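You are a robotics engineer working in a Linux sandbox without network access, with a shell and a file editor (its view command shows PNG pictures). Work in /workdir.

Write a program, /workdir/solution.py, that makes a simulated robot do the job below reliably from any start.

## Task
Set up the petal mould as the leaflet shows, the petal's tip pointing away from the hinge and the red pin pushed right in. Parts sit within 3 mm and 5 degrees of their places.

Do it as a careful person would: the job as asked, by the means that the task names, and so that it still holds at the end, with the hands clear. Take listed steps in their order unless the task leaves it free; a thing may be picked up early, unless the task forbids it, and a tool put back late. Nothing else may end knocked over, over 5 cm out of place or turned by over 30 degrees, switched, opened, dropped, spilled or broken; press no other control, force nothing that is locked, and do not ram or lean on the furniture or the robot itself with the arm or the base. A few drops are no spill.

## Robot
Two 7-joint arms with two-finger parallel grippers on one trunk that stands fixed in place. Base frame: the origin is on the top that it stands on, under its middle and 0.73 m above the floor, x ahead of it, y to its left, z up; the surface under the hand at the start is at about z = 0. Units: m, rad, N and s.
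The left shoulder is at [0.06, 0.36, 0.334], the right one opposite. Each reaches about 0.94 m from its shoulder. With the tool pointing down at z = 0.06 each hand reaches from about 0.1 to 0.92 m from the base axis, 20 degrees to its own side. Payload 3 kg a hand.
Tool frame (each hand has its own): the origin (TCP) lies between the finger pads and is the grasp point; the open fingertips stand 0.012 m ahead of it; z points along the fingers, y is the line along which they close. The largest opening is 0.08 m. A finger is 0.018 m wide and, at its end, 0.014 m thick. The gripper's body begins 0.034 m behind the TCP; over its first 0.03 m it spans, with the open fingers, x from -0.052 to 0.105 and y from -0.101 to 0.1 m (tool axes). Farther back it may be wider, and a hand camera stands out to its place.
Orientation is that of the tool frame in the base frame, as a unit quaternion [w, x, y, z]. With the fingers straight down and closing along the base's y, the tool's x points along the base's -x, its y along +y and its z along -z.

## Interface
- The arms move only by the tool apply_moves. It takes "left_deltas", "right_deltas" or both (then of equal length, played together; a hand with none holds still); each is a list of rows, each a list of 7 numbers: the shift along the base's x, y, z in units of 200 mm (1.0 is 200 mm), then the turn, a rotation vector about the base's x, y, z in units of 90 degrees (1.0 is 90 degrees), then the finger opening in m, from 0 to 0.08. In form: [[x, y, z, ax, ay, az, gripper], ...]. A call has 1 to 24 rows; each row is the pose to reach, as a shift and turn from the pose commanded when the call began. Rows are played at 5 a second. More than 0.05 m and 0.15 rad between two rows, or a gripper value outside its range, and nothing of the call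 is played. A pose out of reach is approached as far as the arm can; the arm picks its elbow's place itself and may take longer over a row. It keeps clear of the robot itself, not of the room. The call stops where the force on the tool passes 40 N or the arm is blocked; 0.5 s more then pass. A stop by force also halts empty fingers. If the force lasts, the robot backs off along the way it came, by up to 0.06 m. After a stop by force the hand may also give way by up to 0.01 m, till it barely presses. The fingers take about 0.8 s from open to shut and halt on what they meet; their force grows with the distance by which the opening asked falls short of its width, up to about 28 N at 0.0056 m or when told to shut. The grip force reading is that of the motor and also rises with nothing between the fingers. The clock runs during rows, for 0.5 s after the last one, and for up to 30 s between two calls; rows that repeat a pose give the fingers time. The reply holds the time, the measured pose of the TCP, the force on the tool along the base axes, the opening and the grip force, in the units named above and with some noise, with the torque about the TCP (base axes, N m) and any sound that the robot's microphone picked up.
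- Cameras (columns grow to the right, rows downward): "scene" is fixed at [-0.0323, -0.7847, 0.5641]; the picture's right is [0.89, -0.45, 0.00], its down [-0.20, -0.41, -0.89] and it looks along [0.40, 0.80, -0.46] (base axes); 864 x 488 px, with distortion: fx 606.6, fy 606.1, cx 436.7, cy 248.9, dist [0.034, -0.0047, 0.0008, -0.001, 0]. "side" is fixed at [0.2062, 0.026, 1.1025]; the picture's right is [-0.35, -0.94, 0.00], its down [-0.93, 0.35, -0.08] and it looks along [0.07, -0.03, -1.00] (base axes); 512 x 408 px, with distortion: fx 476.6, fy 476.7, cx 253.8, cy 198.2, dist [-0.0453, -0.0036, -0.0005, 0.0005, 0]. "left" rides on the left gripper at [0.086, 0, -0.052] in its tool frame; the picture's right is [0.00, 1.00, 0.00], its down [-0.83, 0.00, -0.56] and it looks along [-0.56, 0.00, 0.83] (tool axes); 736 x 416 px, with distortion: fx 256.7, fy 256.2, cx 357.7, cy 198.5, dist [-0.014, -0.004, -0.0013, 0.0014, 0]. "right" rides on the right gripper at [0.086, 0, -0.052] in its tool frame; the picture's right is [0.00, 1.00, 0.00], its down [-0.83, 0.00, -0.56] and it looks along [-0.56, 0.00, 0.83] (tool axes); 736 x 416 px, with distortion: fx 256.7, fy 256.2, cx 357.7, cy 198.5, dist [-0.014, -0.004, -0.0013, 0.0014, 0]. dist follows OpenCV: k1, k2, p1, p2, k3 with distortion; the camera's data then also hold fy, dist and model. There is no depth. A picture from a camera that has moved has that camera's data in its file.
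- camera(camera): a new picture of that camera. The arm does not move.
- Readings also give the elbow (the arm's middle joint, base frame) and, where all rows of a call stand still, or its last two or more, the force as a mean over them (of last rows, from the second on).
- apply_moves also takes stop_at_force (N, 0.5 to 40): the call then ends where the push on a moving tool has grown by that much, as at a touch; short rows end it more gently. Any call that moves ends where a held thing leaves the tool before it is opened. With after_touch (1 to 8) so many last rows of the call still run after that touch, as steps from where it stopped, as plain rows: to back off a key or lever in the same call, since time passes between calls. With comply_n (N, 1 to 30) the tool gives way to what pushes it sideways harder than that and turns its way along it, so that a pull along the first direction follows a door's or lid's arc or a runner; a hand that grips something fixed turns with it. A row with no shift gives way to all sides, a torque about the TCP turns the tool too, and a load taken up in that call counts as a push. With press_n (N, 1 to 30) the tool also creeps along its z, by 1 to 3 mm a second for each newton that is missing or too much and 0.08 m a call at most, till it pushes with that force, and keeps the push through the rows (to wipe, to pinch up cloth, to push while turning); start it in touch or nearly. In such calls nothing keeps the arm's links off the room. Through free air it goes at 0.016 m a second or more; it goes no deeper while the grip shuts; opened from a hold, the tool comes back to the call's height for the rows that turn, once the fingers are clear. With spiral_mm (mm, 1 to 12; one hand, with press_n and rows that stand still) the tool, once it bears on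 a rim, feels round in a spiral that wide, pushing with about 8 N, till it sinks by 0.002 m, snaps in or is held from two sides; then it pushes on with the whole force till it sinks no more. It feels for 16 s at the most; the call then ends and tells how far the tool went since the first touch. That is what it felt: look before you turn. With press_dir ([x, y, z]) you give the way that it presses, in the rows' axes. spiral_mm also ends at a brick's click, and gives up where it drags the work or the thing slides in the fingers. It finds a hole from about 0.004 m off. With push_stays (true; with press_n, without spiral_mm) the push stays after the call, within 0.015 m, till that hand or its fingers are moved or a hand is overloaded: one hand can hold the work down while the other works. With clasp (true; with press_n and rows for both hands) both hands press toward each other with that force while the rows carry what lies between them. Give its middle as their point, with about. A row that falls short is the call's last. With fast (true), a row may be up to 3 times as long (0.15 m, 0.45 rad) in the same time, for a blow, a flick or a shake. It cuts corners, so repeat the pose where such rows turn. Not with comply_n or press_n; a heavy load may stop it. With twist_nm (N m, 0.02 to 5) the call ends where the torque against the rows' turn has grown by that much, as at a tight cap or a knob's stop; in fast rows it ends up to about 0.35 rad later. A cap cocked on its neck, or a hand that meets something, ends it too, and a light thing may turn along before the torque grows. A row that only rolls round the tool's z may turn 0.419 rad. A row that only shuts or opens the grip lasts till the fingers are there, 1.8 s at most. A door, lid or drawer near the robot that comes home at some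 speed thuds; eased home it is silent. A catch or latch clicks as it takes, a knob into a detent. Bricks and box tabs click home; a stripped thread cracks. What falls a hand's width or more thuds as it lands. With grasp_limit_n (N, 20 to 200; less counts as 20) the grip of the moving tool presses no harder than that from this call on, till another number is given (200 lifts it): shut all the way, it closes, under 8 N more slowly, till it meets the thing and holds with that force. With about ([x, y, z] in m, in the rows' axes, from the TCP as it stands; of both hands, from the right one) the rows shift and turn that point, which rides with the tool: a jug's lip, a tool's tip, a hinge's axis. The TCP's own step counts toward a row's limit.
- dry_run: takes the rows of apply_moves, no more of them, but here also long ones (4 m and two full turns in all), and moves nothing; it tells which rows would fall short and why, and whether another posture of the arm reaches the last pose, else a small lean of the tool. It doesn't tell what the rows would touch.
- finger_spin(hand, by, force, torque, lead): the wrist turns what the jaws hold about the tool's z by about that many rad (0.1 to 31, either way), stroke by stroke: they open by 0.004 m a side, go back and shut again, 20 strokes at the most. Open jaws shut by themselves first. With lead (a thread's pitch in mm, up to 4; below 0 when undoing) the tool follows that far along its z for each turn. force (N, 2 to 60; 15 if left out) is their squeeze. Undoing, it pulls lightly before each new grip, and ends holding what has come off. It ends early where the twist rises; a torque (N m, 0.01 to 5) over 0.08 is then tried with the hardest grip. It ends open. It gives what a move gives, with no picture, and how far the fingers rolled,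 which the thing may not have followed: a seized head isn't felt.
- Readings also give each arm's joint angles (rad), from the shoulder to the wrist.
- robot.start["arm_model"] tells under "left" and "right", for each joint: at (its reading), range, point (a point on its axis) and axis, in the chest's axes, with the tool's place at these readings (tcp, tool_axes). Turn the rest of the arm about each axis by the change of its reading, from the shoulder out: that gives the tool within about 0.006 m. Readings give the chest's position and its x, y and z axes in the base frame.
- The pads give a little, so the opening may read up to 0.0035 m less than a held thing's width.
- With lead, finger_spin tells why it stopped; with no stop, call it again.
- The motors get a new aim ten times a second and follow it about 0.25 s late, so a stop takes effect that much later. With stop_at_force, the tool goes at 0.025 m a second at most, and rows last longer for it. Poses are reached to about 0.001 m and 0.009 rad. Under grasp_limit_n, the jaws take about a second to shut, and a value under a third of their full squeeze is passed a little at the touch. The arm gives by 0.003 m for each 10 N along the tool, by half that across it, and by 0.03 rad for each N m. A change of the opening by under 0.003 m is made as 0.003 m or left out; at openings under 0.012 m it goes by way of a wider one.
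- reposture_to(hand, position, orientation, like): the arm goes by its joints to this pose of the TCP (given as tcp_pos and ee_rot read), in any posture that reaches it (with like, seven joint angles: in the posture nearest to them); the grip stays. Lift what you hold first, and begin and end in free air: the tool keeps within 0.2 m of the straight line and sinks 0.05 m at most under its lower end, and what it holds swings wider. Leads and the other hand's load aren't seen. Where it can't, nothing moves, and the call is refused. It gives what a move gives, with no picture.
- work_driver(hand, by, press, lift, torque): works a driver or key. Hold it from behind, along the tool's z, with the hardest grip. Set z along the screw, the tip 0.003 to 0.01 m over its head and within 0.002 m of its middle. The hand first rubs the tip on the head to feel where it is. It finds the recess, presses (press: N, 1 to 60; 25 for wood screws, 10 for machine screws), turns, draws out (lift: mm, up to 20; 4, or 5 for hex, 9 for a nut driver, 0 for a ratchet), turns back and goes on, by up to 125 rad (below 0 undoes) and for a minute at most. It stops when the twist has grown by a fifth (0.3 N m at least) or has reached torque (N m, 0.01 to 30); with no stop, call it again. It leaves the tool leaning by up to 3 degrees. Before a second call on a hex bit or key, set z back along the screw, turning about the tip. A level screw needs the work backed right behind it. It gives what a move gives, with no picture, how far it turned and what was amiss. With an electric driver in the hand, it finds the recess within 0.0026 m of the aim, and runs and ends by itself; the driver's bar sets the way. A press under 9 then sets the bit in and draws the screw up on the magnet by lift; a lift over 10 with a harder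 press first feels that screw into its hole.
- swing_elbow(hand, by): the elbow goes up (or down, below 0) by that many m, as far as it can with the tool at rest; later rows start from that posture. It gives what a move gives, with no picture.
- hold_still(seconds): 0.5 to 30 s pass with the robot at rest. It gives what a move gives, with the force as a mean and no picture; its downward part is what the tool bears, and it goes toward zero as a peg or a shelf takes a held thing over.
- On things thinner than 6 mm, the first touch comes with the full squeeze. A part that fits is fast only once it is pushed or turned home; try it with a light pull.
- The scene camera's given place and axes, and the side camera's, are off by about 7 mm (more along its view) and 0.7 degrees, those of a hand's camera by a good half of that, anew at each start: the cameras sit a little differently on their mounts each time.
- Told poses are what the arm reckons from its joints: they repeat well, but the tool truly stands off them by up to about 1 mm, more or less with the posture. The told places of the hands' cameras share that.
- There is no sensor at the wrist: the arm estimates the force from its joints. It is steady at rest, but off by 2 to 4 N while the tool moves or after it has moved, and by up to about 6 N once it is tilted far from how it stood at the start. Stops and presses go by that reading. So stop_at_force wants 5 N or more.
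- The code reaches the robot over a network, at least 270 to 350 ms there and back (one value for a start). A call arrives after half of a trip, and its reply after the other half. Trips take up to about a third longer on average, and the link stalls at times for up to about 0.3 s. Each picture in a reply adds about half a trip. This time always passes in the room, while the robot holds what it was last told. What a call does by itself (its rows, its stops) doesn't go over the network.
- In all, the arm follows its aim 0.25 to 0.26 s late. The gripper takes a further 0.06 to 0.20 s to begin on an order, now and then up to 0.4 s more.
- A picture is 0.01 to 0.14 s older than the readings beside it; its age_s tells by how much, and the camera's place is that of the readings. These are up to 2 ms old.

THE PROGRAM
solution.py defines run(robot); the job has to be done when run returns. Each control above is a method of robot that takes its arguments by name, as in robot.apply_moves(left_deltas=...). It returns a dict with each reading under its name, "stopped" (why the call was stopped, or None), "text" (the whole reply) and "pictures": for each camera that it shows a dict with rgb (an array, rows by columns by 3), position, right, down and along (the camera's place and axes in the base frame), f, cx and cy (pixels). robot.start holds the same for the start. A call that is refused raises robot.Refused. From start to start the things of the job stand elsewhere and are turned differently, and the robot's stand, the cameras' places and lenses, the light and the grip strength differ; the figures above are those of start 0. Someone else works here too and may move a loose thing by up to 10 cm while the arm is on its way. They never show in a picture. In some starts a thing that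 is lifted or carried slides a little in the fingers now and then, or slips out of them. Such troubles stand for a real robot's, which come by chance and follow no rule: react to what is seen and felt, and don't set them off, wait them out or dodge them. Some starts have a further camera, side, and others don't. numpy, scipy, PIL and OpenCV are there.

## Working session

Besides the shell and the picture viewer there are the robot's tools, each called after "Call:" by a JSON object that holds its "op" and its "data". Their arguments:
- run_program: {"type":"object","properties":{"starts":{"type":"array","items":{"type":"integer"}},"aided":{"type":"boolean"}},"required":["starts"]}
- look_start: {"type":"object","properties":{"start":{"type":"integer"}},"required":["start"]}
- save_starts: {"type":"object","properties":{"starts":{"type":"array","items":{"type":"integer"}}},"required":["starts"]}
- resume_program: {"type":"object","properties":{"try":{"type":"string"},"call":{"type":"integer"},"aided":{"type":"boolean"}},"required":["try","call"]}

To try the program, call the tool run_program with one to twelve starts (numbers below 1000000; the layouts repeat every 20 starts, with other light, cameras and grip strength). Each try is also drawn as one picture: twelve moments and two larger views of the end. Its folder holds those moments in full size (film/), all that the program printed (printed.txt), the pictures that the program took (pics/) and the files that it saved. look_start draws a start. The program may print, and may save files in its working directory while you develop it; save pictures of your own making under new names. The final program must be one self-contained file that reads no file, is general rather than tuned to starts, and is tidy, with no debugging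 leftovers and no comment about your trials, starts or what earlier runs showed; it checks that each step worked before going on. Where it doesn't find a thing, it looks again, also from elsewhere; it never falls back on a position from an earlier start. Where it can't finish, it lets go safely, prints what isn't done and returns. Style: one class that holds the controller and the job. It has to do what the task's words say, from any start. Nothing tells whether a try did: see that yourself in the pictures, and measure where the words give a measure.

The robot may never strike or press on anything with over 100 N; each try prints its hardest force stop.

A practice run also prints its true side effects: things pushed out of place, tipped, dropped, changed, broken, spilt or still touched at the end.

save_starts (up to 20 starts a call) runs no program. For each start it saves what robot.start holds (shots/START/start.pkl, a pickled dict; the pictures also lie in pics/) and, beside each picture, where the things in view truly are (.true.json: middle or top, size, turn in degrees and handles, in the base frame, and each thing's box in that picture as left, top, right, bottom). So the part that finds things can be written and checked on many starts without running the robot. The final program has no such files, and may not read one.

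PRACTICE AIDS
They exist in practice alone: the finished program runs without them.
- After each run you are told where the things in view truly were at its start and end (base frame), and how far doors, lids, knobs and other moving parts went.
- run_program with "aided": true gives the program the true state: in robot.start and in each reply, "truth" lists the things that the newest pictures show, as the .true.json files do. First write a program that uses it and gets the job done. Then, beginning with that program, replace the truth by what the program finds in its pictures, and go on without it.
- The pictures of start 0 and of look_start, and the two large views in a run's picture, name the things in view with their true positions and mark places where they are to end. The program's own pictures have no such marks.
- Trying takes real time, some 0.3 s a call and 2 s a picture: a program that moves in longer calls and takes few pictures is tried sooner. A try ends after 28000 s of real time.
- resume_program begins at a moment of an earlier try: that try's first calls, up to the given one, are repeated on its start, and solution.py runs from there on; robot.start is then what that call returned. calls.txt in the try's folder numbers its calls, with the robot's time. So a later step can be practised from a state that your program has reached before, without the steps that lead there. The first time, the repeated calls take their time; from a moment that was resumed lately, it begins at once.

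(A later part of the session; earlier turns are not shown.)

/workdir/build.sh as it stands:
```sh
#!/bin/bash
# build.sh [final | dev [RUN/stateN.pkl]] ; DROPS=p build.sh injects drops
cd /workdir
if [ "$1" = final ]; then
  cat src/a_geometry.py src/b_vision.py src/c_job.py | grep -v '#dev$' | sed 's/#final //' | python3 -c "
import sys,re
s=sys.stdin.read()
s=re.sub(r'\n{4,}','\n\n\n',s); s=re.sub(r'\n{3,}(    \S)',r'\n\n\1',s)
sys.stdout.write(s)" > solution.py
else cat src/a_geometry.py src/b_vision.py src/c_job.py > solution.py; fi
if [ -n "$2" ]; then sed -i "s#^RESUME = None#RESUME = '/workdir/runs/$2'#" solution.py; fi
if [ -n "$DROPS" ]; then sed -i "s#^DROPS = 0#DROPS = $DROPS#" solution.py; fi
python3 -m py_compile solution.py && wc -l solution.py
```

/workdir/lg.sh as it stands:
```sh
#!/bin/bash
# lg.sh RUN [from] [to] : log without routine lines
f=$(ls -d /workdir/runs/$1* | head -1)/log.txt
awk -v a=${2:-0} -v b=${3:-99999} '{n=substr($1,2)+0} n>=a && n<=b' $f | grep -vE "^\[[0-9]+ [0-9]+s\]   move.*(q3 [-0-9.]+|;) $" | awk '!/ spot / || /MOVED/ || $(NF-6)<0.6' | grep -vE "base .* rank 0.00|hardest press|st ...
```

```bash
cd /workdir && timeout 550 python3 t_dig.py runs/017_start72/state77.pkl 020_start62 020_start67 020_start60 020_start63 015_start52 2>&1 | tail -50
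```

```text
runs/017_start72/state77.pkl sieve [335.  28.  19.  90.  24.]
   study sieve
   plunger left tcp [414.  88.  50.] head 99 tilt 0 w 18 o 34 m 4.0 TO [462.  85.   9. -90.   0.] 10s
   study sieve
   weight right tcp [408. -18.  25.] head -18 tilt 0 w 44 o 60 m 3.1 TO [ 382. -135.    9.    0.    0.] 32s
   study sieve
   plunger left tcp [462.  85.  50.] head 165 tilt 0 w 18 o 34 m 4.0 TO [462. 145.   9. -90.   0.] 15s
   study sieve
   sieve left tcp [342.  28.  36.] head -180 tilt 24 w 30 o 30 m -0.0 DRAG [80.  0.  0.] 6s
   sieve right tcp [415.  29.  22.] head -90 tilt 0 w 56 o 72 m 3.0 IN 0s
runs/020_start62/state120.pkl sieve [280.  46.  29.  90.  17.]
   study sieve
   study sieve
   study sieve
   study sieve
   study sieve
   study sieve
runs/020_start67/state282.pkl deckle [422. 207.  26. -65.  24.]
   study deckle
   deckle left tcp [438. 212.  50.] head 115 tilt 24 w 7 o 22 m 2.1 TO [438. 367.   9. -60.   0.] 3s
   deckle left tcp [450. 345.  26.] head 120 tilt 10 w 56 o 72 m 3.5 IN 0s
runs/020_start60/state465.pkl lever [344. -46.   9. -92.   0.]
   study lever
   lever right tcp [ 343. -139.   50.] head -2 tilt 0 w 8 o 24 m 1.8 ROUGH rest 0 8s
   study lever
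   lever left tcp [372.  47.  41.] head -0 tilt 0 w 30 o 30 m -0.0 DRAG [52. 30.  0.] 19s
   study lever
   lever right tcp [424.  39.  24.] head -90 tilt 0 w 16 o 32 m 3.8 TO [432. 147.   9.  60.   0.] 7s
   lever left tcp [414. 115.  24.] head -120 tilt 0 w 16 o 32 m 3.7 IN 0s
runs/020_start63/state476.pkl pin [222. -11.  13. -89.  19.]
   study pin
   study pin
   study pin
   study pin
   study pin
   study pin
runs/015_start52/state90.pkl grid [313. 190.  14. 166.  14.]
   study grid
   grid left tcp [362. 178.  24.] head -14 tilt 20 w 56 o 72 m 0.8 ROUGH rest 8 13s
   grid right tcp [332. 227.  23.] head 180 tilt 10 w 56 o 72 m 2.0 IN 0s
```

```bash
cd /workdir && cat ev.sh; ls runs/020_start63 | head -30; grep -n "pin" runs/020_start63/log.txt | tail -30 | cut -c1-200; cat runs/020_start63/*.txt | grep -i -A12 "truly" | tail -30 | cut -c1-200
```

```text
#!/bin/bash
# ev.sh RUN... : only the notable events
for r in "$@"; do for d in /workdir/runs/$r*; do echo "== $(basename $d)"; ./lg.sh $(basename $d) 2>/dev/null | awk '/ inspect /{ for(i=1;i<=NF;i++) if($i=="r" && $(i+1)<0.55) print; next} / short /{ gsub(/[][]/,""); if ($3>2) print; next} /left the tool|blocked|passed its|TEXT|aside|no way|refused|MOVED|pinched|NOTE|ROUGH| spot .* r 0\.[0-4]| check .* e 0\.[0-4]| held .* e 0\.[0-4]/' | sed -E 's/ err \[[^]]*\] F \[[^]]*\]//; s/; the commanded.*//; s/\.[0-9]([],])/\1/g; s/ e 0.* MOVED/ M/; s/\(the read.*//; s/(spot [a-z]+) [0-9]+/\1/; s/STOP row [0-9]+ +//' | grep -v "heard: thud" | awk '!(/ M$/ && $1<30)' | cut -c1-110; done; done
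calls.txt
film
film.png
log.txt
pics
printed.txt
shots.pkl
solution.py
state101.pkl
state133.pkl
state154.pkl
state178.pkl
state209.pkl
state231.pkl
state25.pkl
state250.pkl
state272.pkl
state303.pkl
state326.pkl
state353.pkl
state375.pkl
state402.pkl
state425.pkl
state456.pkl
state46.pkl
state476.pkl
state70.pkl
10:[8 13s] spot pin 7 [457.9, -129.5, 27.0, 0.0, 0.0, -0.4] rank 0.80 e 0.81 c 1.00 s 0.98 
29:[25 86s] spot pin 25 [453.6, -119.9, 27.0, 0.0, -0.0, -0.8] rank 0.80 e 0.80 c 1.00 s 0.98 MOVED
49:[38 125s] NOTE dropping grid [354.3, 37.3, 88.8, -0.0, -0.3, 89.9]
165:[146 398s] NOTE dropping sieve [292.4, -19.7, 71.5, -0.1, -0.2, 90.2]
269:[242 600s] NOTE dropping deckle [402.7, 197.3, 50.9, -0.1, 0.2, 5.1]
351:[318 760s] NOTE dropping plunger [372.7, 50.1, 60.0, -0.3, -0.0, -172.7]
463:[402 915s] way pin right [-25.5, 0.0, 4.0, 180.0, 0.0, 0.0] 0.034 3.27 
470:[407 927s] spot pin 407 [452.9, -119.8, 26.7, 0.0, -0.0, 0.2] rank 0.68 e 0.68 c 1.00 s 0.97 
485:[414 944s] NOTE dropping pin [451.9, -119.6, 47.0, -0.0, -0.2, 0.1]
504:[425 962s] spot pin 425 [453.1, -119.9, 27.0, 0.0, -0.0, -0.9] rank 0.76 e 0.76 c 1.00 s 0.98 MOVED
506:[425 962s] way pin right [-25.5, 0.0, 4.0, 180.0, 0.0, 0.0] 0.034 3.27 
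511:[430 983s] spot pin 430 [452.6, -119.9, 26.6, 0.0, -0.0, 0.2] rank 0.74 e 0.74 c 1.00 s 0.97 
561:[456 1026s] spot pin 456 [191.5, 73.7, 27.0, -0.0, -0.0, -15.3] rank 0.40 e 0.57 c 1.00 s 0.23 MOVED
562:[456 1026s] spot pin 456 [183.0, 71.0, 27.0, 0.0, 0.0, -31.8] rank 0.32 e 0.43 c 1.00 s 0.33 MOVED
566:[456 1026s] NOTE looking for pin
572:[460 1070s] spot pin 460 [227.6, 67.9, 17.0, 0.0, -0.0, -6.7] rank 0.44 e 0.62 c 1.00 s 0.42 
577:[463 1104s] way pin right [-32.8, 0.0, 6.7, -0.0, 160.0, -0.0] 0.034 1.19 ROUGH
586:[471 1121s] spot pin 471 [271.5, 84.0, 99.4, -22.3, 0.6, -0.9] rank 0.18 e 0.44 c 0.50 s 0.26 MOVED
591:[476 1138s] spot pin 475 [222.1, -10.7, 13.5, 11.9, -17.1, -88.0] rank 0.50 e 0.88 c 1.00 s 0.39 MOVED
```

```bash
cd /workdir && sed -n 511,600p runs/020_start63/log.txt | sed -E 's/ q \[.*elbow \[[^]]*\]//; s/err \[[^]]*\]//' | cut -c1-210 | grep -v "^\S* \S*   move.*; $" ; tail -20 runs/020_start63/printed.txt | cut -c1-250
```

```text
[430 983s] spot pin 430 [452.6, -119.9, 26.6, 0.0, -0.0, 0.2] rank 0.74 e 0.74 c 1.00 s 0.97 
[434 994s] check 434 [-0.8, 0.3, 0.0, -0.0, -0.1, 0.1] rank 0.57 e 0.87 c 0.67 s 0.97
[440 1005s] held 440 slid [0.4, 0.7, -0.2, -0.0, 0.2, -0.5] rank 0.60 e 0.82 c 0.80 s 0.70
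[440 1005s] base 440 [275.2, -14.2, 8.8, 0.0, -0.0, -89.9] rank 0.62 e 0.85 c 1.00 s 0.28
[442 1008s] held 442 slid [0.0, 0.0, 0.1, -0.0, 0.1, -0.0] rank 0.65 e 0.85 c 0.83 s 0.69
[442 1008s] base 442 [275.3, -14.4, 8.7, 0.0, -0.0, -89.8] rank 0.51 e 0.83 c 1.00 s 0.15
[442 1008s] off [-7.8, -0.3, 0.3, -0.0, -0.4, -0.0]
[445 1013s] base 445 [275.7, -14.3, 9.2, 0.0, -0.0, -89.8] rank 0.59 e 0.78 c 0.95 s 0.40
[445 1013s] short [0.8 0.5 0.1]
[449 1020s]   move left 13 [353.8, 228.6, 246.2, -27.4, -163.5, -4.2]  F [1.9, -0.4, 0.7] w 0.08 ; stopped in row 2 (left hand): the arm was blocked (forearm on something outside); the commanded pose is now the
[449 1020s]    TEXT the left forearm leant on something, up to 15 N
[449 1020s] no way down right [270.8, 85.4, 171.2, 122.2, -121.9, 10.7]
[449 1020s] no way right [380.0, -324.0, 280.0, -0.0, -165.0, -0.0]
[449 1020s] no way left [380.0, 296.0, 280.0, -0.0, -165.0, -0.0]
[450 1021s]   move left 13 [353.6, 230.2, 245.3, -27.4, -163.4, -4.5]  F [1.9, 0.2, 1.1] w 0.08 ; stopped in row 2 (left hand): the arm was blocked (forearm on something outside); the commanded pose is now the 
[450 1021s]    TEXT the left forearm leant on something, up to 28 N
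[450 1021s] no way down right [265.4, 72.1, 161.2, -121.8, 132.5, -0.0]
[451 1022s]   move left 13 [353.5, 232.2, 244.9, -27.5, -163.3, -4.8]  F [0.9, -0.6, 1.1] w 0.08 ; stopped in row 2 (left hand): the arm was blocked (forearm on something outside); the commanded pose is now the
[451 1022s]    TEXT the left forearm leant on something, up to 29 N
[451 1022s] no way down right [270.8, 85.4, 171.2, 122.2, -121.9, 10.7]
[451 1022s] no way right [380.0, -324.0, 280.0, -0.0, -165.0, -0.0]
[451 1022s] no way left [380.0, 296.0, 280.0, -0.0, -165.0, -0.0]
[452 1024s]   move left 12 [353.6, 233.8, 244.4, -27.7, -163.2, -5.0]  F [1.2, -0.9, -0.4] w 0.08 ; stopped in row 2 (left hand): the arm was blocked (forearm on something outside); the commanded pose is now th
[452 1024s]    TEXT the left forearm leant on something, up to 25 N
[452 1024s] no way down right [265.4, 72.1, 161.2, -121.8, 132.5, -0.0]
[453 1025s]   move left 12 [353.3, 234.7, 244.3, -28.0, -163.0, -5.3]  F [2.3, -0.9, -0.5] w 0.08 ; stopped in row 2 (left hand): the arm was blocked (forearm on something outside); the commanded pose is now th
[453 1025s]    TEXT the left forearm leant on something, up to 35 N
[453 1025s] no way down right [270.8, 85.4, 171.2, 122.2, -121.9, 10.7]
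[453 1025s] no way right [380.0, -324.0, 280.0, -0.0, -165.0, -0.0]
[453 1025s] no way left [380.0, 296.0, 280.0, -0.0, -165.0, -0.0]
[454 1026s]   move left 12 [352.1, 236.2, 243.4, -28.4, -163.0, -5.8]  F [2.1, -0.9, 1.7] w 0.08 ; stopped in row 2 (left hand): the arm was blocked (forearm on something outside); the commanded pose is now the
[454 1026s]    TEXT the left forearm leant on something, up to 30 N
[454 1026s] no way down right [265.4, 72.1, 161.2, -121.8, 132.5, -0.0]
[454 1026s] no way right [380.0, -324.0, 280.0, -0.0, -165.0, -0.0]
[454 1026s] no way left [380.0, 296.0, 280.0, -0.0, -165.0, -0.0]
[456 1026s] spot leaflet 455 [532.2, -11.2, -0.0, -0.0, 0.0, 0.4] rank 0.67 e 0.96 c 1.00 s 0.24 MOVED
[456 1026s] spot pin 456 [191.5, 73.7, 27.0, -0.0, -0.0, -15.3] rank 0.40 e 0.57 c 1.00 s 0.23 MOVED
[456 1026s] spot pin 456 [183.0, 71.0, 27.0, 0.0, 0.0, -31.8] rank 0.32 e 0.43 c 1.00 s 0.33 MOVED
[456 1026s] spot weight 455 [354.3, -127.8, 86.5, 29.9, 0.8, 0.6] rank 0.28 e 0.39 c 1.00 s 0.85 MOVED
[456 1026s] spot weight 456 [161.2, 41.9, 90.1, 2.6, -2.4, 0.2] rank 0.40 e 0.52 c 1.00 s 0.84 MOVED
[456 1026s] state saved
[456 1026s] NOTE looking for pin
[457 1062s]    TEXT the left forearm leant on something, up to 14 N
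[458 1066s]    TEXT the left forearm leant on something, up to 6 N
[460 1070s] spot pin 460 [227.6, 67.9, 17.0, 0.0, -0.0, -6.7] rank 0.44 e 0.62 c 1.00 s 0.42 
[461 1100s]   move left 17 [367.7, 236.9, 265.6, -28.7, -162.6, -3.7]  F [1.0, -0.8, -0.3] w 0.08 ; stopped in row 14 (left hand): the arm was blocked; the commanded pose is now the measured one
[461 1100s]    TEXT the left forearm leant on something, up to 32 N
[463 1104s]   squared right [-0.2, 0.1, 0.3, -0.1, 0.1, 0.1] q3 0.188 -> -0.152 
[463 1104s] way pin right [-32.8, 0.0, 6.7, -0.0, 160.0, -0.0] 0.034 1.19 ROUGH
[467 1116s]   move left 12 [368.8, 253.0, 266.4, -26.9, -162.7, -3.7]  F [-0.3, -1.3, -0.2] w 0.08 ; stopped in row 3 (left hand): the arm was blocked (forearm on something outside); the commanded pose is now t
[467 1116s]    TEXT the left forearm leant on something, up to 32 N
[468 1118s]    TEXT the left forearm leant on something, up to 7 N
[471 1121s] spot pin 471 [271.5, 84.0, 99.4, -22.3, 0.6, -0.9] rank 0.18 e 0.44 c 0.50 s 0.26 MOVED
[474 1138s]   move left 6 [369.5, 256.0, 266.8, -24.6, -162.9, -3.5]  F [0.4, -0.6, -0.1] w 0.08 ; stopped in row 3 (left hand): the arm was blocked (forearm on something outside); the commanded pose is now the
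[474 1138s]    TEXT the left forearm leant on something, up to 25 N
[476 1138s] spot pin 475 [222.1, -10.7, 13.5, 11.9, -17.1, -88.0] rank 0.50 e 0.88 c 1.00 s 0.39 MOVED
[476 1138s] spot weight 476 [479.2, -20.3, 9.0, 0.0, -0.0, -1.0] rank 0.93 e 0.93 c 1.00 s 1.00 
[476 1138s] state saved
[477 1154s]   move left 6 [370.7, 259.6, 267.4, -21.8, -163.2, -3.3]  F [1.8, -1.7, -0.3] w 0.08 ; stopped in row 3 (left hand): the arm was blocked (forearm on something outside); the commanded pose is now the
[477 1154s]    TEXT the left forearm leant on something, up to 31 N
Stopped: there is no room to take the pin. Not in place: pin, weight
```

View /workdir/runs/020_start63/film.png

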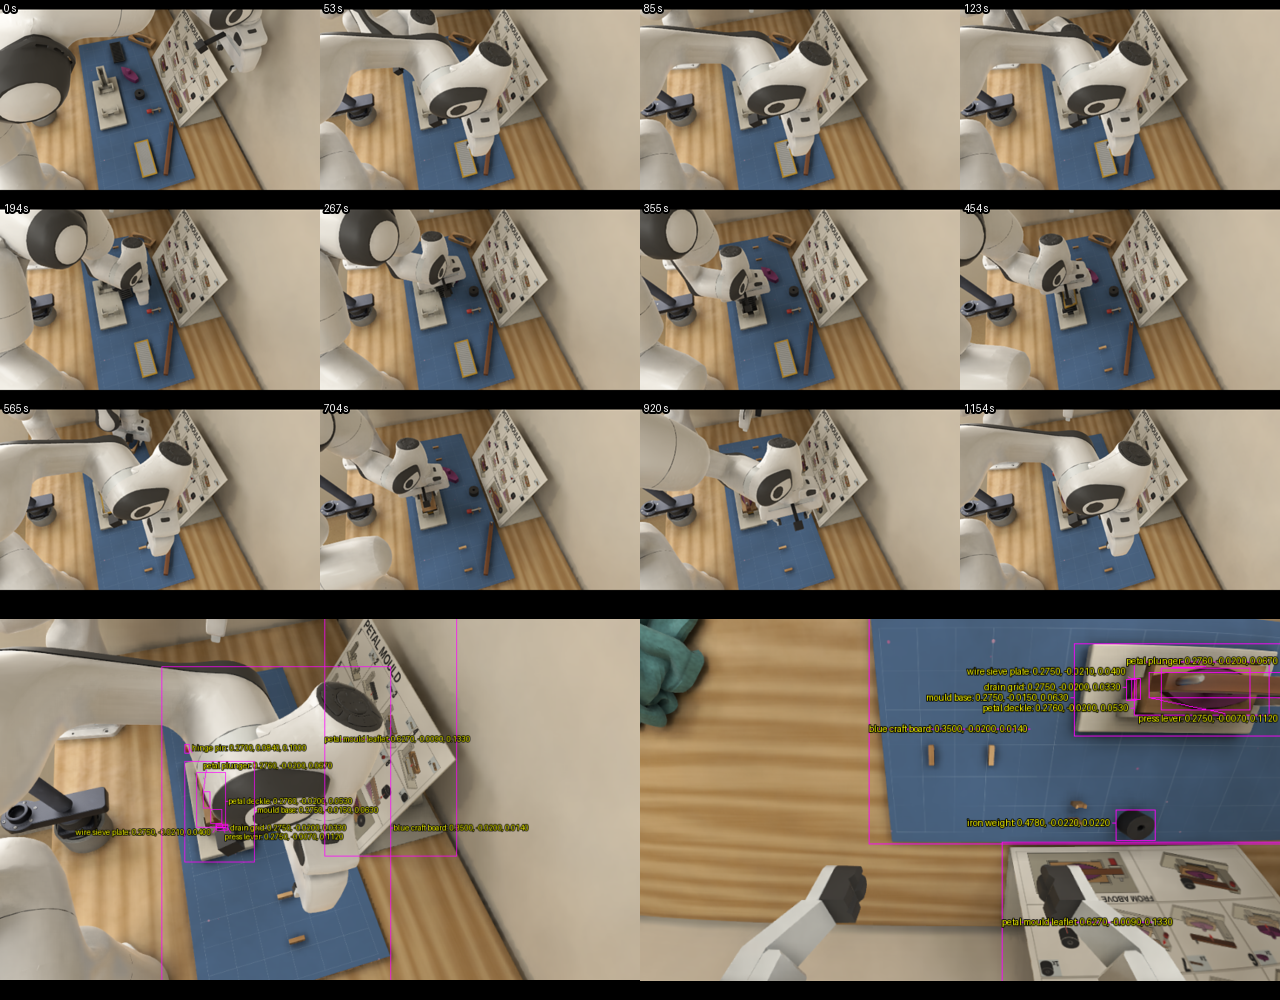

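```bash
cd /workdir && ./build.sh
```

```text
1705 solution.py
```

Call:
{"op": "run_program", "data": {"starts": [83,88,80,85]}}

```text
start 83: the program ran to its end; ended at 553 s after 277 calls; force stops 0; side effects: none; picture: runs/021_start83/film.png
truly, at the start (base frame, m): drain grid middle [0.365, 0.27, 0.023], turned -90.0 degrees; wire sieve plate middle [0.365, -0.31, 0.022], turned -90.0 degrees; petal deckle middle [0.51, 0.326, 0.019], turned 134.0 degrees; petal plunger middle [0.393, 0.107, 0.033], turned 119.0 degrees; press lever middle [0.463, -0.294, 0.03], turned 66.0 degrees; hinge pin middle [0.452, -0.12, 0.027], turned -90.0 degrees; iron weight middle [0.413, -0.02, 0.022], turned 148.0 degrees; petal mould leaflet middle [0.627, -0.009, 0.133], turned -90.0 degrees; blue craft board middle [0.35, -0.02, 0.014], turned -90.0 degrees; mould base middle [0.275, -0.015, 0.063], turned -90.0 degrees
truly, at the end (base frame, m): drain grid middle [0.275, -0.02, 0.033], turned -90.0 degrees; wire sieve plate middle [0.275, -0.02, 0.04], turned -90.0 degrees; petal deckle middle [0.274, -0.019, 0.053], turned -90.0 degrees; petal plunger middle [0.275, -0.019, 0.067], turned -89.0 degrees; press lever middle [0.275, -0.008, 0.112], turned -90.0 degrees; hinge pin middle [0.27, 0.084, 0.102], turned -90.0 degrees; iron weight middle [0.275, -0.1, 0.123], turned 87.0 degrees; mould base middle [0.275, -0.015, 0.063], turned -90.0 degrees; blue craft board middle [0.35, -0.02, 0.014], turned -90.0 degrees; petal mould leaflet middle [0.627, -0.009, 0.133], turned -90.0 degrees

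start 88: the program ran to its end; ended at 519 s after 246 calls; force stops 0; side effects: none; picture: runs/021_start88/film.png
truly, at the start (base frame, m): drain grid middle [0.365, 0.32, 0.023], turned -90.0 degrees; wire sieve plate middle [0.365, -0.26, 0.022], turned -90.0 degrees; petal deckle middle [0.438, 0.328, 0.019], turned 88.0 degrees; petal plunger middle [0.437, 0.09, 0.033], turned -153.0 degrees; press lever middle [0.456, -0.319, 0.03], turned 80.0 degrees; hinge pin middle [0.452, -0.07, 0.027], turned -90.0 degrees; iron weight middle [0.418, -0.007, 0.022], turned -102.0 degrees; petal mould leaflet middle [0.632, 0.118, 0.133], turned -91.0 degrees; blue craft board middle [0.35, 0.03, 0.014], turned -90.0 degrees
truly, at the end (base frame, m): drain grid middle [0.275, 0.03, 0.033], turned -90.0 degrees; wire sieve plate middle [0.275, 0.03, 0.04], turned -90.0 degrees; petal deckle middle [0.276, 0.03, 0.053], turned -90.0 degrees; petal plunger middle [0.276, 0.029, 0.067], turned -91.0 degrees; press lever middle [0.275, 0.043, 0.112], turned -90.0 degrees; hinge pin middle [0.27, 0.135, 0.102], turned -90.0 degrees; iron weight middle [0.275, -0.051, 0.123], turned -160.0 degrees; petal mould leaflet middle [0.632, 0.118, 0.133], turned -91.0 degrees; mould base middle [0.275, 0.035, 0.063], turned -90.0 degrees; blue craft board middle [0.35, 0.03, 0.014], turned -90.0 degrees

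start 80: the program ran to its end; ended at 538 s after 269 calls; force stops 0; side effects: none; picture: runs/021_start80/film.png
truly, at the start (base frame, m): drain grid middle [0.365, 0.32, 0.023], turned -90.0 degrees; wire sieve plate middle [0.365, -0.26, 0.022], turned -90.0 degrees; petal deckle middle [0.527, 0.335, 0.018], turned 148.0 degrees; petal plunger middle [0.424, 0.034, 0.033], turned 84.0 degrees; press lever middle [0.433, -0.343, 0.03], turned -84.0 degrees; hinge pin middle [0.452, -0.07, 0.027], turned -90.0 degrees; iron weight middle [0.387, -0.123, 0.022], turned 161.0 degrees; petal mould leaflet middle [0.625, 0.03, 0.133], turned -90.0 degrees; blue craft board middle [0.35, 0.03, 0.014], turned -90.0 degrees; mould base middle [0.275, 0.035, 0.063], turned -90.0 degrees
truly, at the end (base frame, m): drain grid middle [0.275, 0.03, 0.033], turned -90.0 degrees; wire sieve plate middle [0.275, 0.03, 0.04], turned -90.0 degrees; petal deckle middle [0.276, 0.031, 0.053], turned -90.0 degrees; petal plunger middle [0.276, 0.031, 0.067], turned -91.0 degrees; press lever middle [0.275, 0.042, 0.112], turned -90.0 degrees; hinge pin middle [0.27, 0.134, 0.102], turned -90.0 degrees; iron weight middle [0.275, -0.051, 0.123], turned 67.0 degrees; mould base middle [0.275, 0.035, 0.063], turned -90.0 degrees; blue craft board middle [0.35, 0.03, 0.014], turned -90.0 degrees; petal mould leaflet middle [0.625, 0.03, 0.133], turned -90.0 degrees

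start 85: the program ran to its end; ended at 585 s after 305 calls; force stops 0; side effects: none; picture: runs/021_start85/film.png
truly, at the start (base frame, m): drain grid middle [0.365, 0.32, 0.023], turned -90.0 degrees; wire sieve plate middle [0.365, -0.26, 0.022], turned -90.0 degrees; petal deckle middle [0.478, 0.338, 0.019], turned 46.0 degrees; petal plunger middle [0.413, 0.148, 0.033], turned -117.0 degrees; press lever middle [0.48, -0.205, 0.03], turned 76.0 degrees; hinge pin middle [0.452, -0.07, 0.027], turned -90.0 degrees; iron weight middle [0.416, -0.01, 0.022], turned -99.0 degrees; petal mould leaflet middle [0.625, 0.03, 0.133], turned -90.0 degrees; blue craft board middle [0.35, 0.03, 0.014], turned -90.0 degrees; mould base middle [0.275, 0.035, 0.063], turned -90.0 degrees
truly, at the end (base frame, m): drain grid middle [0.275, 0.03, 0.033], turned 90.0 degrees; wire sieve plate middle [0.275, 0.03, 0.04], turned -90.0 degrees; petal deckle middle [0.276, 0.031, 0.053], turned -90.0 degrees; petal plunger middle [0.276, 0.03, 0.067], turned -91.0 degrees; press lever middle [0.275, 0.042, 0.112], turned -90.0 degrees; hinge pin middle [0.27, 0.135, 0.102], turned -90.0 degrees; iron weight middle [0.274, -0.051, 0.123], turned -159.0 degrees; mould base middle [0.275, 0.035, 0.063], turned -90.0 degrees; blue craft board middle [0.35, 0.03, 0.014], turned -90.0 degrees; petal mould leaflet middle [0.625, 0.03, 0.133], turned -90.0 degrees
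```

```bash
cd /workdir && ./ev.sh 021_ ; grep -h "reposture" runs/021_start83/log.txt | head -20 | cut -c1-150
```

```text
== 021_start80
62 aside sieve [302,-212,9,0,0,60]
62 NOTE put aside sieve [0,0,0,0,0,0] [302,-192,9,0,0,90]
100 NOTE study deckle
118 aside deckle [482,347,9,0,0,90]
== 021_start83
78 NOTE study deckle
92 aside deckle [465,317,9,0,0,60]
164 NOTE study lever
178 aside lever [445,-302,9,0,0,120]
== 021_start85
106 move left 4 [497,360,45,67,-156,5] w 0.0418 held thing left the tool
169 NOTE study lever
187 aside lever [435,-212,9,0,0,120]
211 move right 4 [414,-180,44,-89,-155,0] w 0.0 held thing left the tool
== 021_start88
22 NOTE study grid
36 aside deckle [480,347,9,0,0,90]
[3 7s]   reposture right [-0.2, -0.7, 0.0, -0.1, -0.1, -0.0] q [0.38, -0.46, -0.16, 2.64, -0.01, 1.22, 0.25] ; 
[4 9s]   reposture left [0.1, 0.0, 0.1, -0.2, -0.1, -0.1] q [0.31, -0.5, -0.24, 2.66, -0.09, 1.24, 0.15] ; 
[7 41s]   reposture right [0.1, -0.5, 0.1, -0.1, -0.1, -0.0] q [0.32, -0.49, -0.22, 2.66, -0.07, 1.23, 0.17] ; 
[8 42s]   reposture left [0.2, 0.0, -0.1, -0.2, -0.1, -0.3] q [0.36, -0.48, -0.18, 2.65, -0.03, 1.22, 0.23] ; 
[15 60s]   reposture left [0.1, 0.1, 0.0, 0.0, 0.1, -0.1] q [0.36, -0.47, -0.18, 2.64, -0.03, 1.22, 0.22] ; 
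[22 78s]   reposture right [0.1, -0.4, 0.1, -0.1, 0.1, 0.1] q [0.33, -0.49, -0.22, 2.65, -0.07, 1.23, 0.18] ; 
[50 136s]   reposture left [-0.1, 0.6, 0.1, 0.2, -0.1, 0.1] q [0.35, -0.48, -0.17, 2.64, -0.02, 1.22, 0.21] ; 
[76 178s]   reposture right [-0.1, -0.2, 0.2, -0.2, 0.1, -0.0] q [0.34, -0.49, -0.24, 2.65, -0.07, 1.23, 0.18] ; 
[100 226s]   reposture left [-0.4, -0.1, -0.0, -0.0, -0.1, 0.2] q [0.36, -0.48, -0.18, 2.64, -0.03, 1.22, 0.22] ; 
[132 283s]   reposture left [-0.1, -0.7, -0.2, -0.1, -0.2, -0.0] q [0.36, -0.48, -0.18, 2.65, -0.03, 1.22, 0.23] ; 
[162 341s]   reposture left [0.2, -0.2, -0.5, 0.2, -0.1, 0.0] q [0.36, -0.48, -0.18, 2.64, -0.03, 1.22, 0.22] ; 
[186 385s]   reposture right [0.1, -0.1, -0.1, 0.1, 0.2, 0.1] q [0.33, -0.49, -0.22, 2.65, -0.07, 1.24, 0.18] ; 
[214 433s]   reposture right [-0.6, 0.7, -0.7, -0.1, -0.3, -0.0] q [0.34, -0.49, -0.23, 2.65, -0.07, 1.23, 0.18] ; 
[244 492s]   reposture right [0.2, -0.6, 0.1, -0.5, -0.3, 0.2] q [0.32, -0.5, -0.22, 2.66, -0.07, 1.23, 0.18] ; 
[274 551s]   reposture left [-0.1, -0.6, 0.2, -0.0, 0.1, 0.1] q [0.36, -0.47, -0.18, 2.64, -0.03, 1.22, 0.22] ; 
[275 552s]   reposture right [-0.1, 0.2, 0.4, 0.0, -0.2, -0.0] q [0.33, -0.49, -0.22, 2.66, -0.07, 1.23, 0.18] ; 
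```

```bash
cd /workdir && DROPS=0.6 ./build.sh
```

```text
1705 solution.py
```

Call:
{"op": "run_program", "data": {"starts": [81,82,84,86]}}

```text
start 81: the program ran to its end; ended at 1050 s after 466 calls; force stops 0; side effects: none; picture: runs/022_start81/film.png
truly, at the start (base frame, m): drain grid middle [0.365, 0.32, 0.023], turned -90.0 degrees; wire sieve plate middle [0.365, -0.26, 0.022], turned -90.0 degrees; petal deckle middle [0.489, 0.36, 0.019], turned 126.0 degrees; petal plunger middle [0.434, 0.101, 0.033], turned 167.0 degrees; press lever middle [0.527, -0.269, 0.03], turned 179.0 degrees; hinge pin middle [0.452, -0.07, 0.027], turned -90.0 degrees; iron weight middle [0.485, 0.226, 0.022], turned 119.0 degrees; petal mould leaflet middle [0.625, 0.03, 0.133], turned -90.0 degrees; blue craft board middle [0.35, 0.03, 0.014], turned -90.0 degrees; mould base middle [0.275, 0.035, 0.063], turned -90.0 degrees
truly, at the end (base frame, m): drain grid middle [0.275, 0.03, 0.033], turned 90.0 degrees; wire sieve plate middle [0.275, 0.03, 0.04], turned -90.0 degrees; petal deckle middle [0.276, 0.03, 0.053], turned -90.0 degrees; petal plunger middle [0.275, 0.03, 0.067], turned -91.0 degrees; press lever middle [0.275, 0.043, 0.112], turned -90.0 degrees; hinge pin middle [0.27, 0.135, 0.102], turned -90.0 degrees; iron weight middle [0.275, -0.051, 0.123], turned -109.0 degrees; mould base middle [0.275, 0.035, 0.063], turned -90.0 degrees; blue craft board middle [0.35, 0.03, 0.014], turned -90.0 degrees; petal mould leaflet middle [0.625, 0.03, 0.133], turned -90.0 degrees

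start 82: the program ran to its end; ended at 591 s after 198 calls; force stops 0; side effects: none; picture: runs/022_start82/film.png
truly, at the start (base frame, m): drain grid middle [0.365, 0.32, 0.023], turned -90.0 degrees; wire sieve plate middle [0.365, -0.26, 0.022], turned -90.0 degrees; petal deckle middle [0.525, 0.361, 0.018], turned -39.0 degrees; petal plunger middle [0.313, 0.206, 0.033], turned -173.0 degrees; press lever middle [0.492, -0.315, 0.03], turned -135.0 degrees; hinge pin middle [0.452, -0.07, 0.027], turned -90.0 degrees; iron weight middle [0.39, 0.01, 0.022], turned 81.0 degrees; petal mould leaflet middle [0.628, 0.001, 0.133], turned -91.0 degrees
truly, at the end (base frame, m): drain grid middle [0.276, 0.031, 0.033], turned -90.0 degrees; wire sieve plate middle [0.289, 0.03, 0.065], turned -90.0 degrees; petal deckle middle [0.525, 0.361, 0.018], turned -39.0 degrees; petal plunger middle [0.313, 0.206, 0.033], turned -173.0 degrees; press lever middle [0.492, -0.315, 0.03], turned -135.0 degrees; hinge pin middle [0.452, -0.07, 0.027], turned -90.0 degrees; iron weight middle [0.39, 0.01, 0.022], turned 81.0 degrees; mould base middle [0.275, 0.035, 0.063], turned -90.0 degrees; blue craft board middle [0.35, 0.03, 0.014], turned -90.0 degrees; petal mould leaflet middle [0.628, 0.001, 0.133], turned -91.0 degrees
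Stopped: the sieve was not found. Not in place: sieve, deckle, plunger, lever, pin, weight

start 84: the program ran to its end; ended at 117 s after 34 calls; force stops 0; side effects: none; picture: runs/022_start84/film.png
truly, at the start (base frame, m): drain grid middle [0.365, 0.32, 0.023], turned -90.0 degrees; wire sieve plate middle [0.365, -0.26, 0.022], turned -90.0 degrees; petal deckle middle [0.469, 0.322, 0.019], turned 100.0 degrees; petal plunger middle [0.424, 0.127, 0.033], turned -64.0 degrees; press lever middle [0.447, -0.333, 0.03], turned 106.0 degrees; hinge pin middle [0.452, -0.07, 0.027], turned -90.0 degrees; iron weight middle [0.389, -0.128, 0.022], turned -14.0 degrees; petal mould leaflet middle [0.625, 0.03, 0.133], turned -90.0 degrees
truly, at the end (base frame, m): drain grid middle [0.365, 0.32, 0.023], turned -90.0 degrees; wire sieve plate middle [0.365, -0.26, 0.022], turned -90.0 degrees; petal deckle middle [0.469, 0.322, 0.019], turned 100.0 degrees; petal plunger middle [0.424, 0.127, 0.033], turned -64.0 degrees; press lever middle [0.447, -0.333, 0.03], turned 106.0 degrees; hinge pin middle [0.452, -0.07, 0.027], turned -90.0 degrees; iron weight middle [0.389, -0.128, 0.022], turned -14.0 degrees; mould base middle [0.275, 0.035, 0.063], turned -90.0 degrees; blue craft board middle [0.35, 0.03, 0.014], turned -90.0 degrees; petal mould leaflet middle [0.625, 0.03, 0.133], turned -90.0 degrees
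Stopped: the right camera could not be calibrated. Not in place: grid, sieve, deckle, plunger, lever, pin, weight

start 86: the program ran to its end; ended at 789 s after 357 calls; force stops 0; side effects: none; picture: runs/022_start86/film.png
truly, at the start (base frame, m): drain grid middle [0.365, 0.32, 0.023], turned -90.0 degrees; wire sieve plate middle [0.365, -0.26, 0.022], turned -90.0 degrees; petal deckle middle [0.523, 0.318, 0.019], turned -11.0 degrees; petal plunger middle [0.453, 0.047, 0.033], turned 103.0 degrees; press lever middle [0.447, -0.329, 0.03], turned 93.0 degrees; hinge pin middle [0.452, -0.07, 0.027], turned -90.0 degrees; iron weight middle [0.372, 0.157, 0.022], turned -169.0 degrees; petal mould leaflet middle [0.635, 0.05, 0.133], turned -89.0 degrees; blue craft board middle [0.35, 0.03, 0.014], turned -90.0 degrees; mould base middle [0.275, 0.035, 0.063], turned -90.0 degrees
truly, at the end (base frame, m): drain grid middle [0.275, 0.03, 0.033], turned 90.0 degrees; wire sieve plate middle [0.276, 0.031, 0.04], turned -90.0 degrees; petal deckle middle [0.275, 0.031, 0.053], turned -90.0 degrees; petal plunger middle [0.276, 0.031, 0.067], turned -90.0 degrees; press lever middle [0.275, 0.043, 0.112], turned -90.0 degrees; hinge pin middle [0.27, 0.135, 0.102], turned -90.0 degrees; iron weight middle [0.276, -0.05, 0.123], turned 130.0 degrees; mould base middle [0.275, 0.035, 0.063], turned -90.0 degrees; blue craft board middle [0.35, 0.03, 0.014], turned -90.0 degrees; petal mould leaflet middle [0.635, 0.05, 0.133], turned -89.0 degrees
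```

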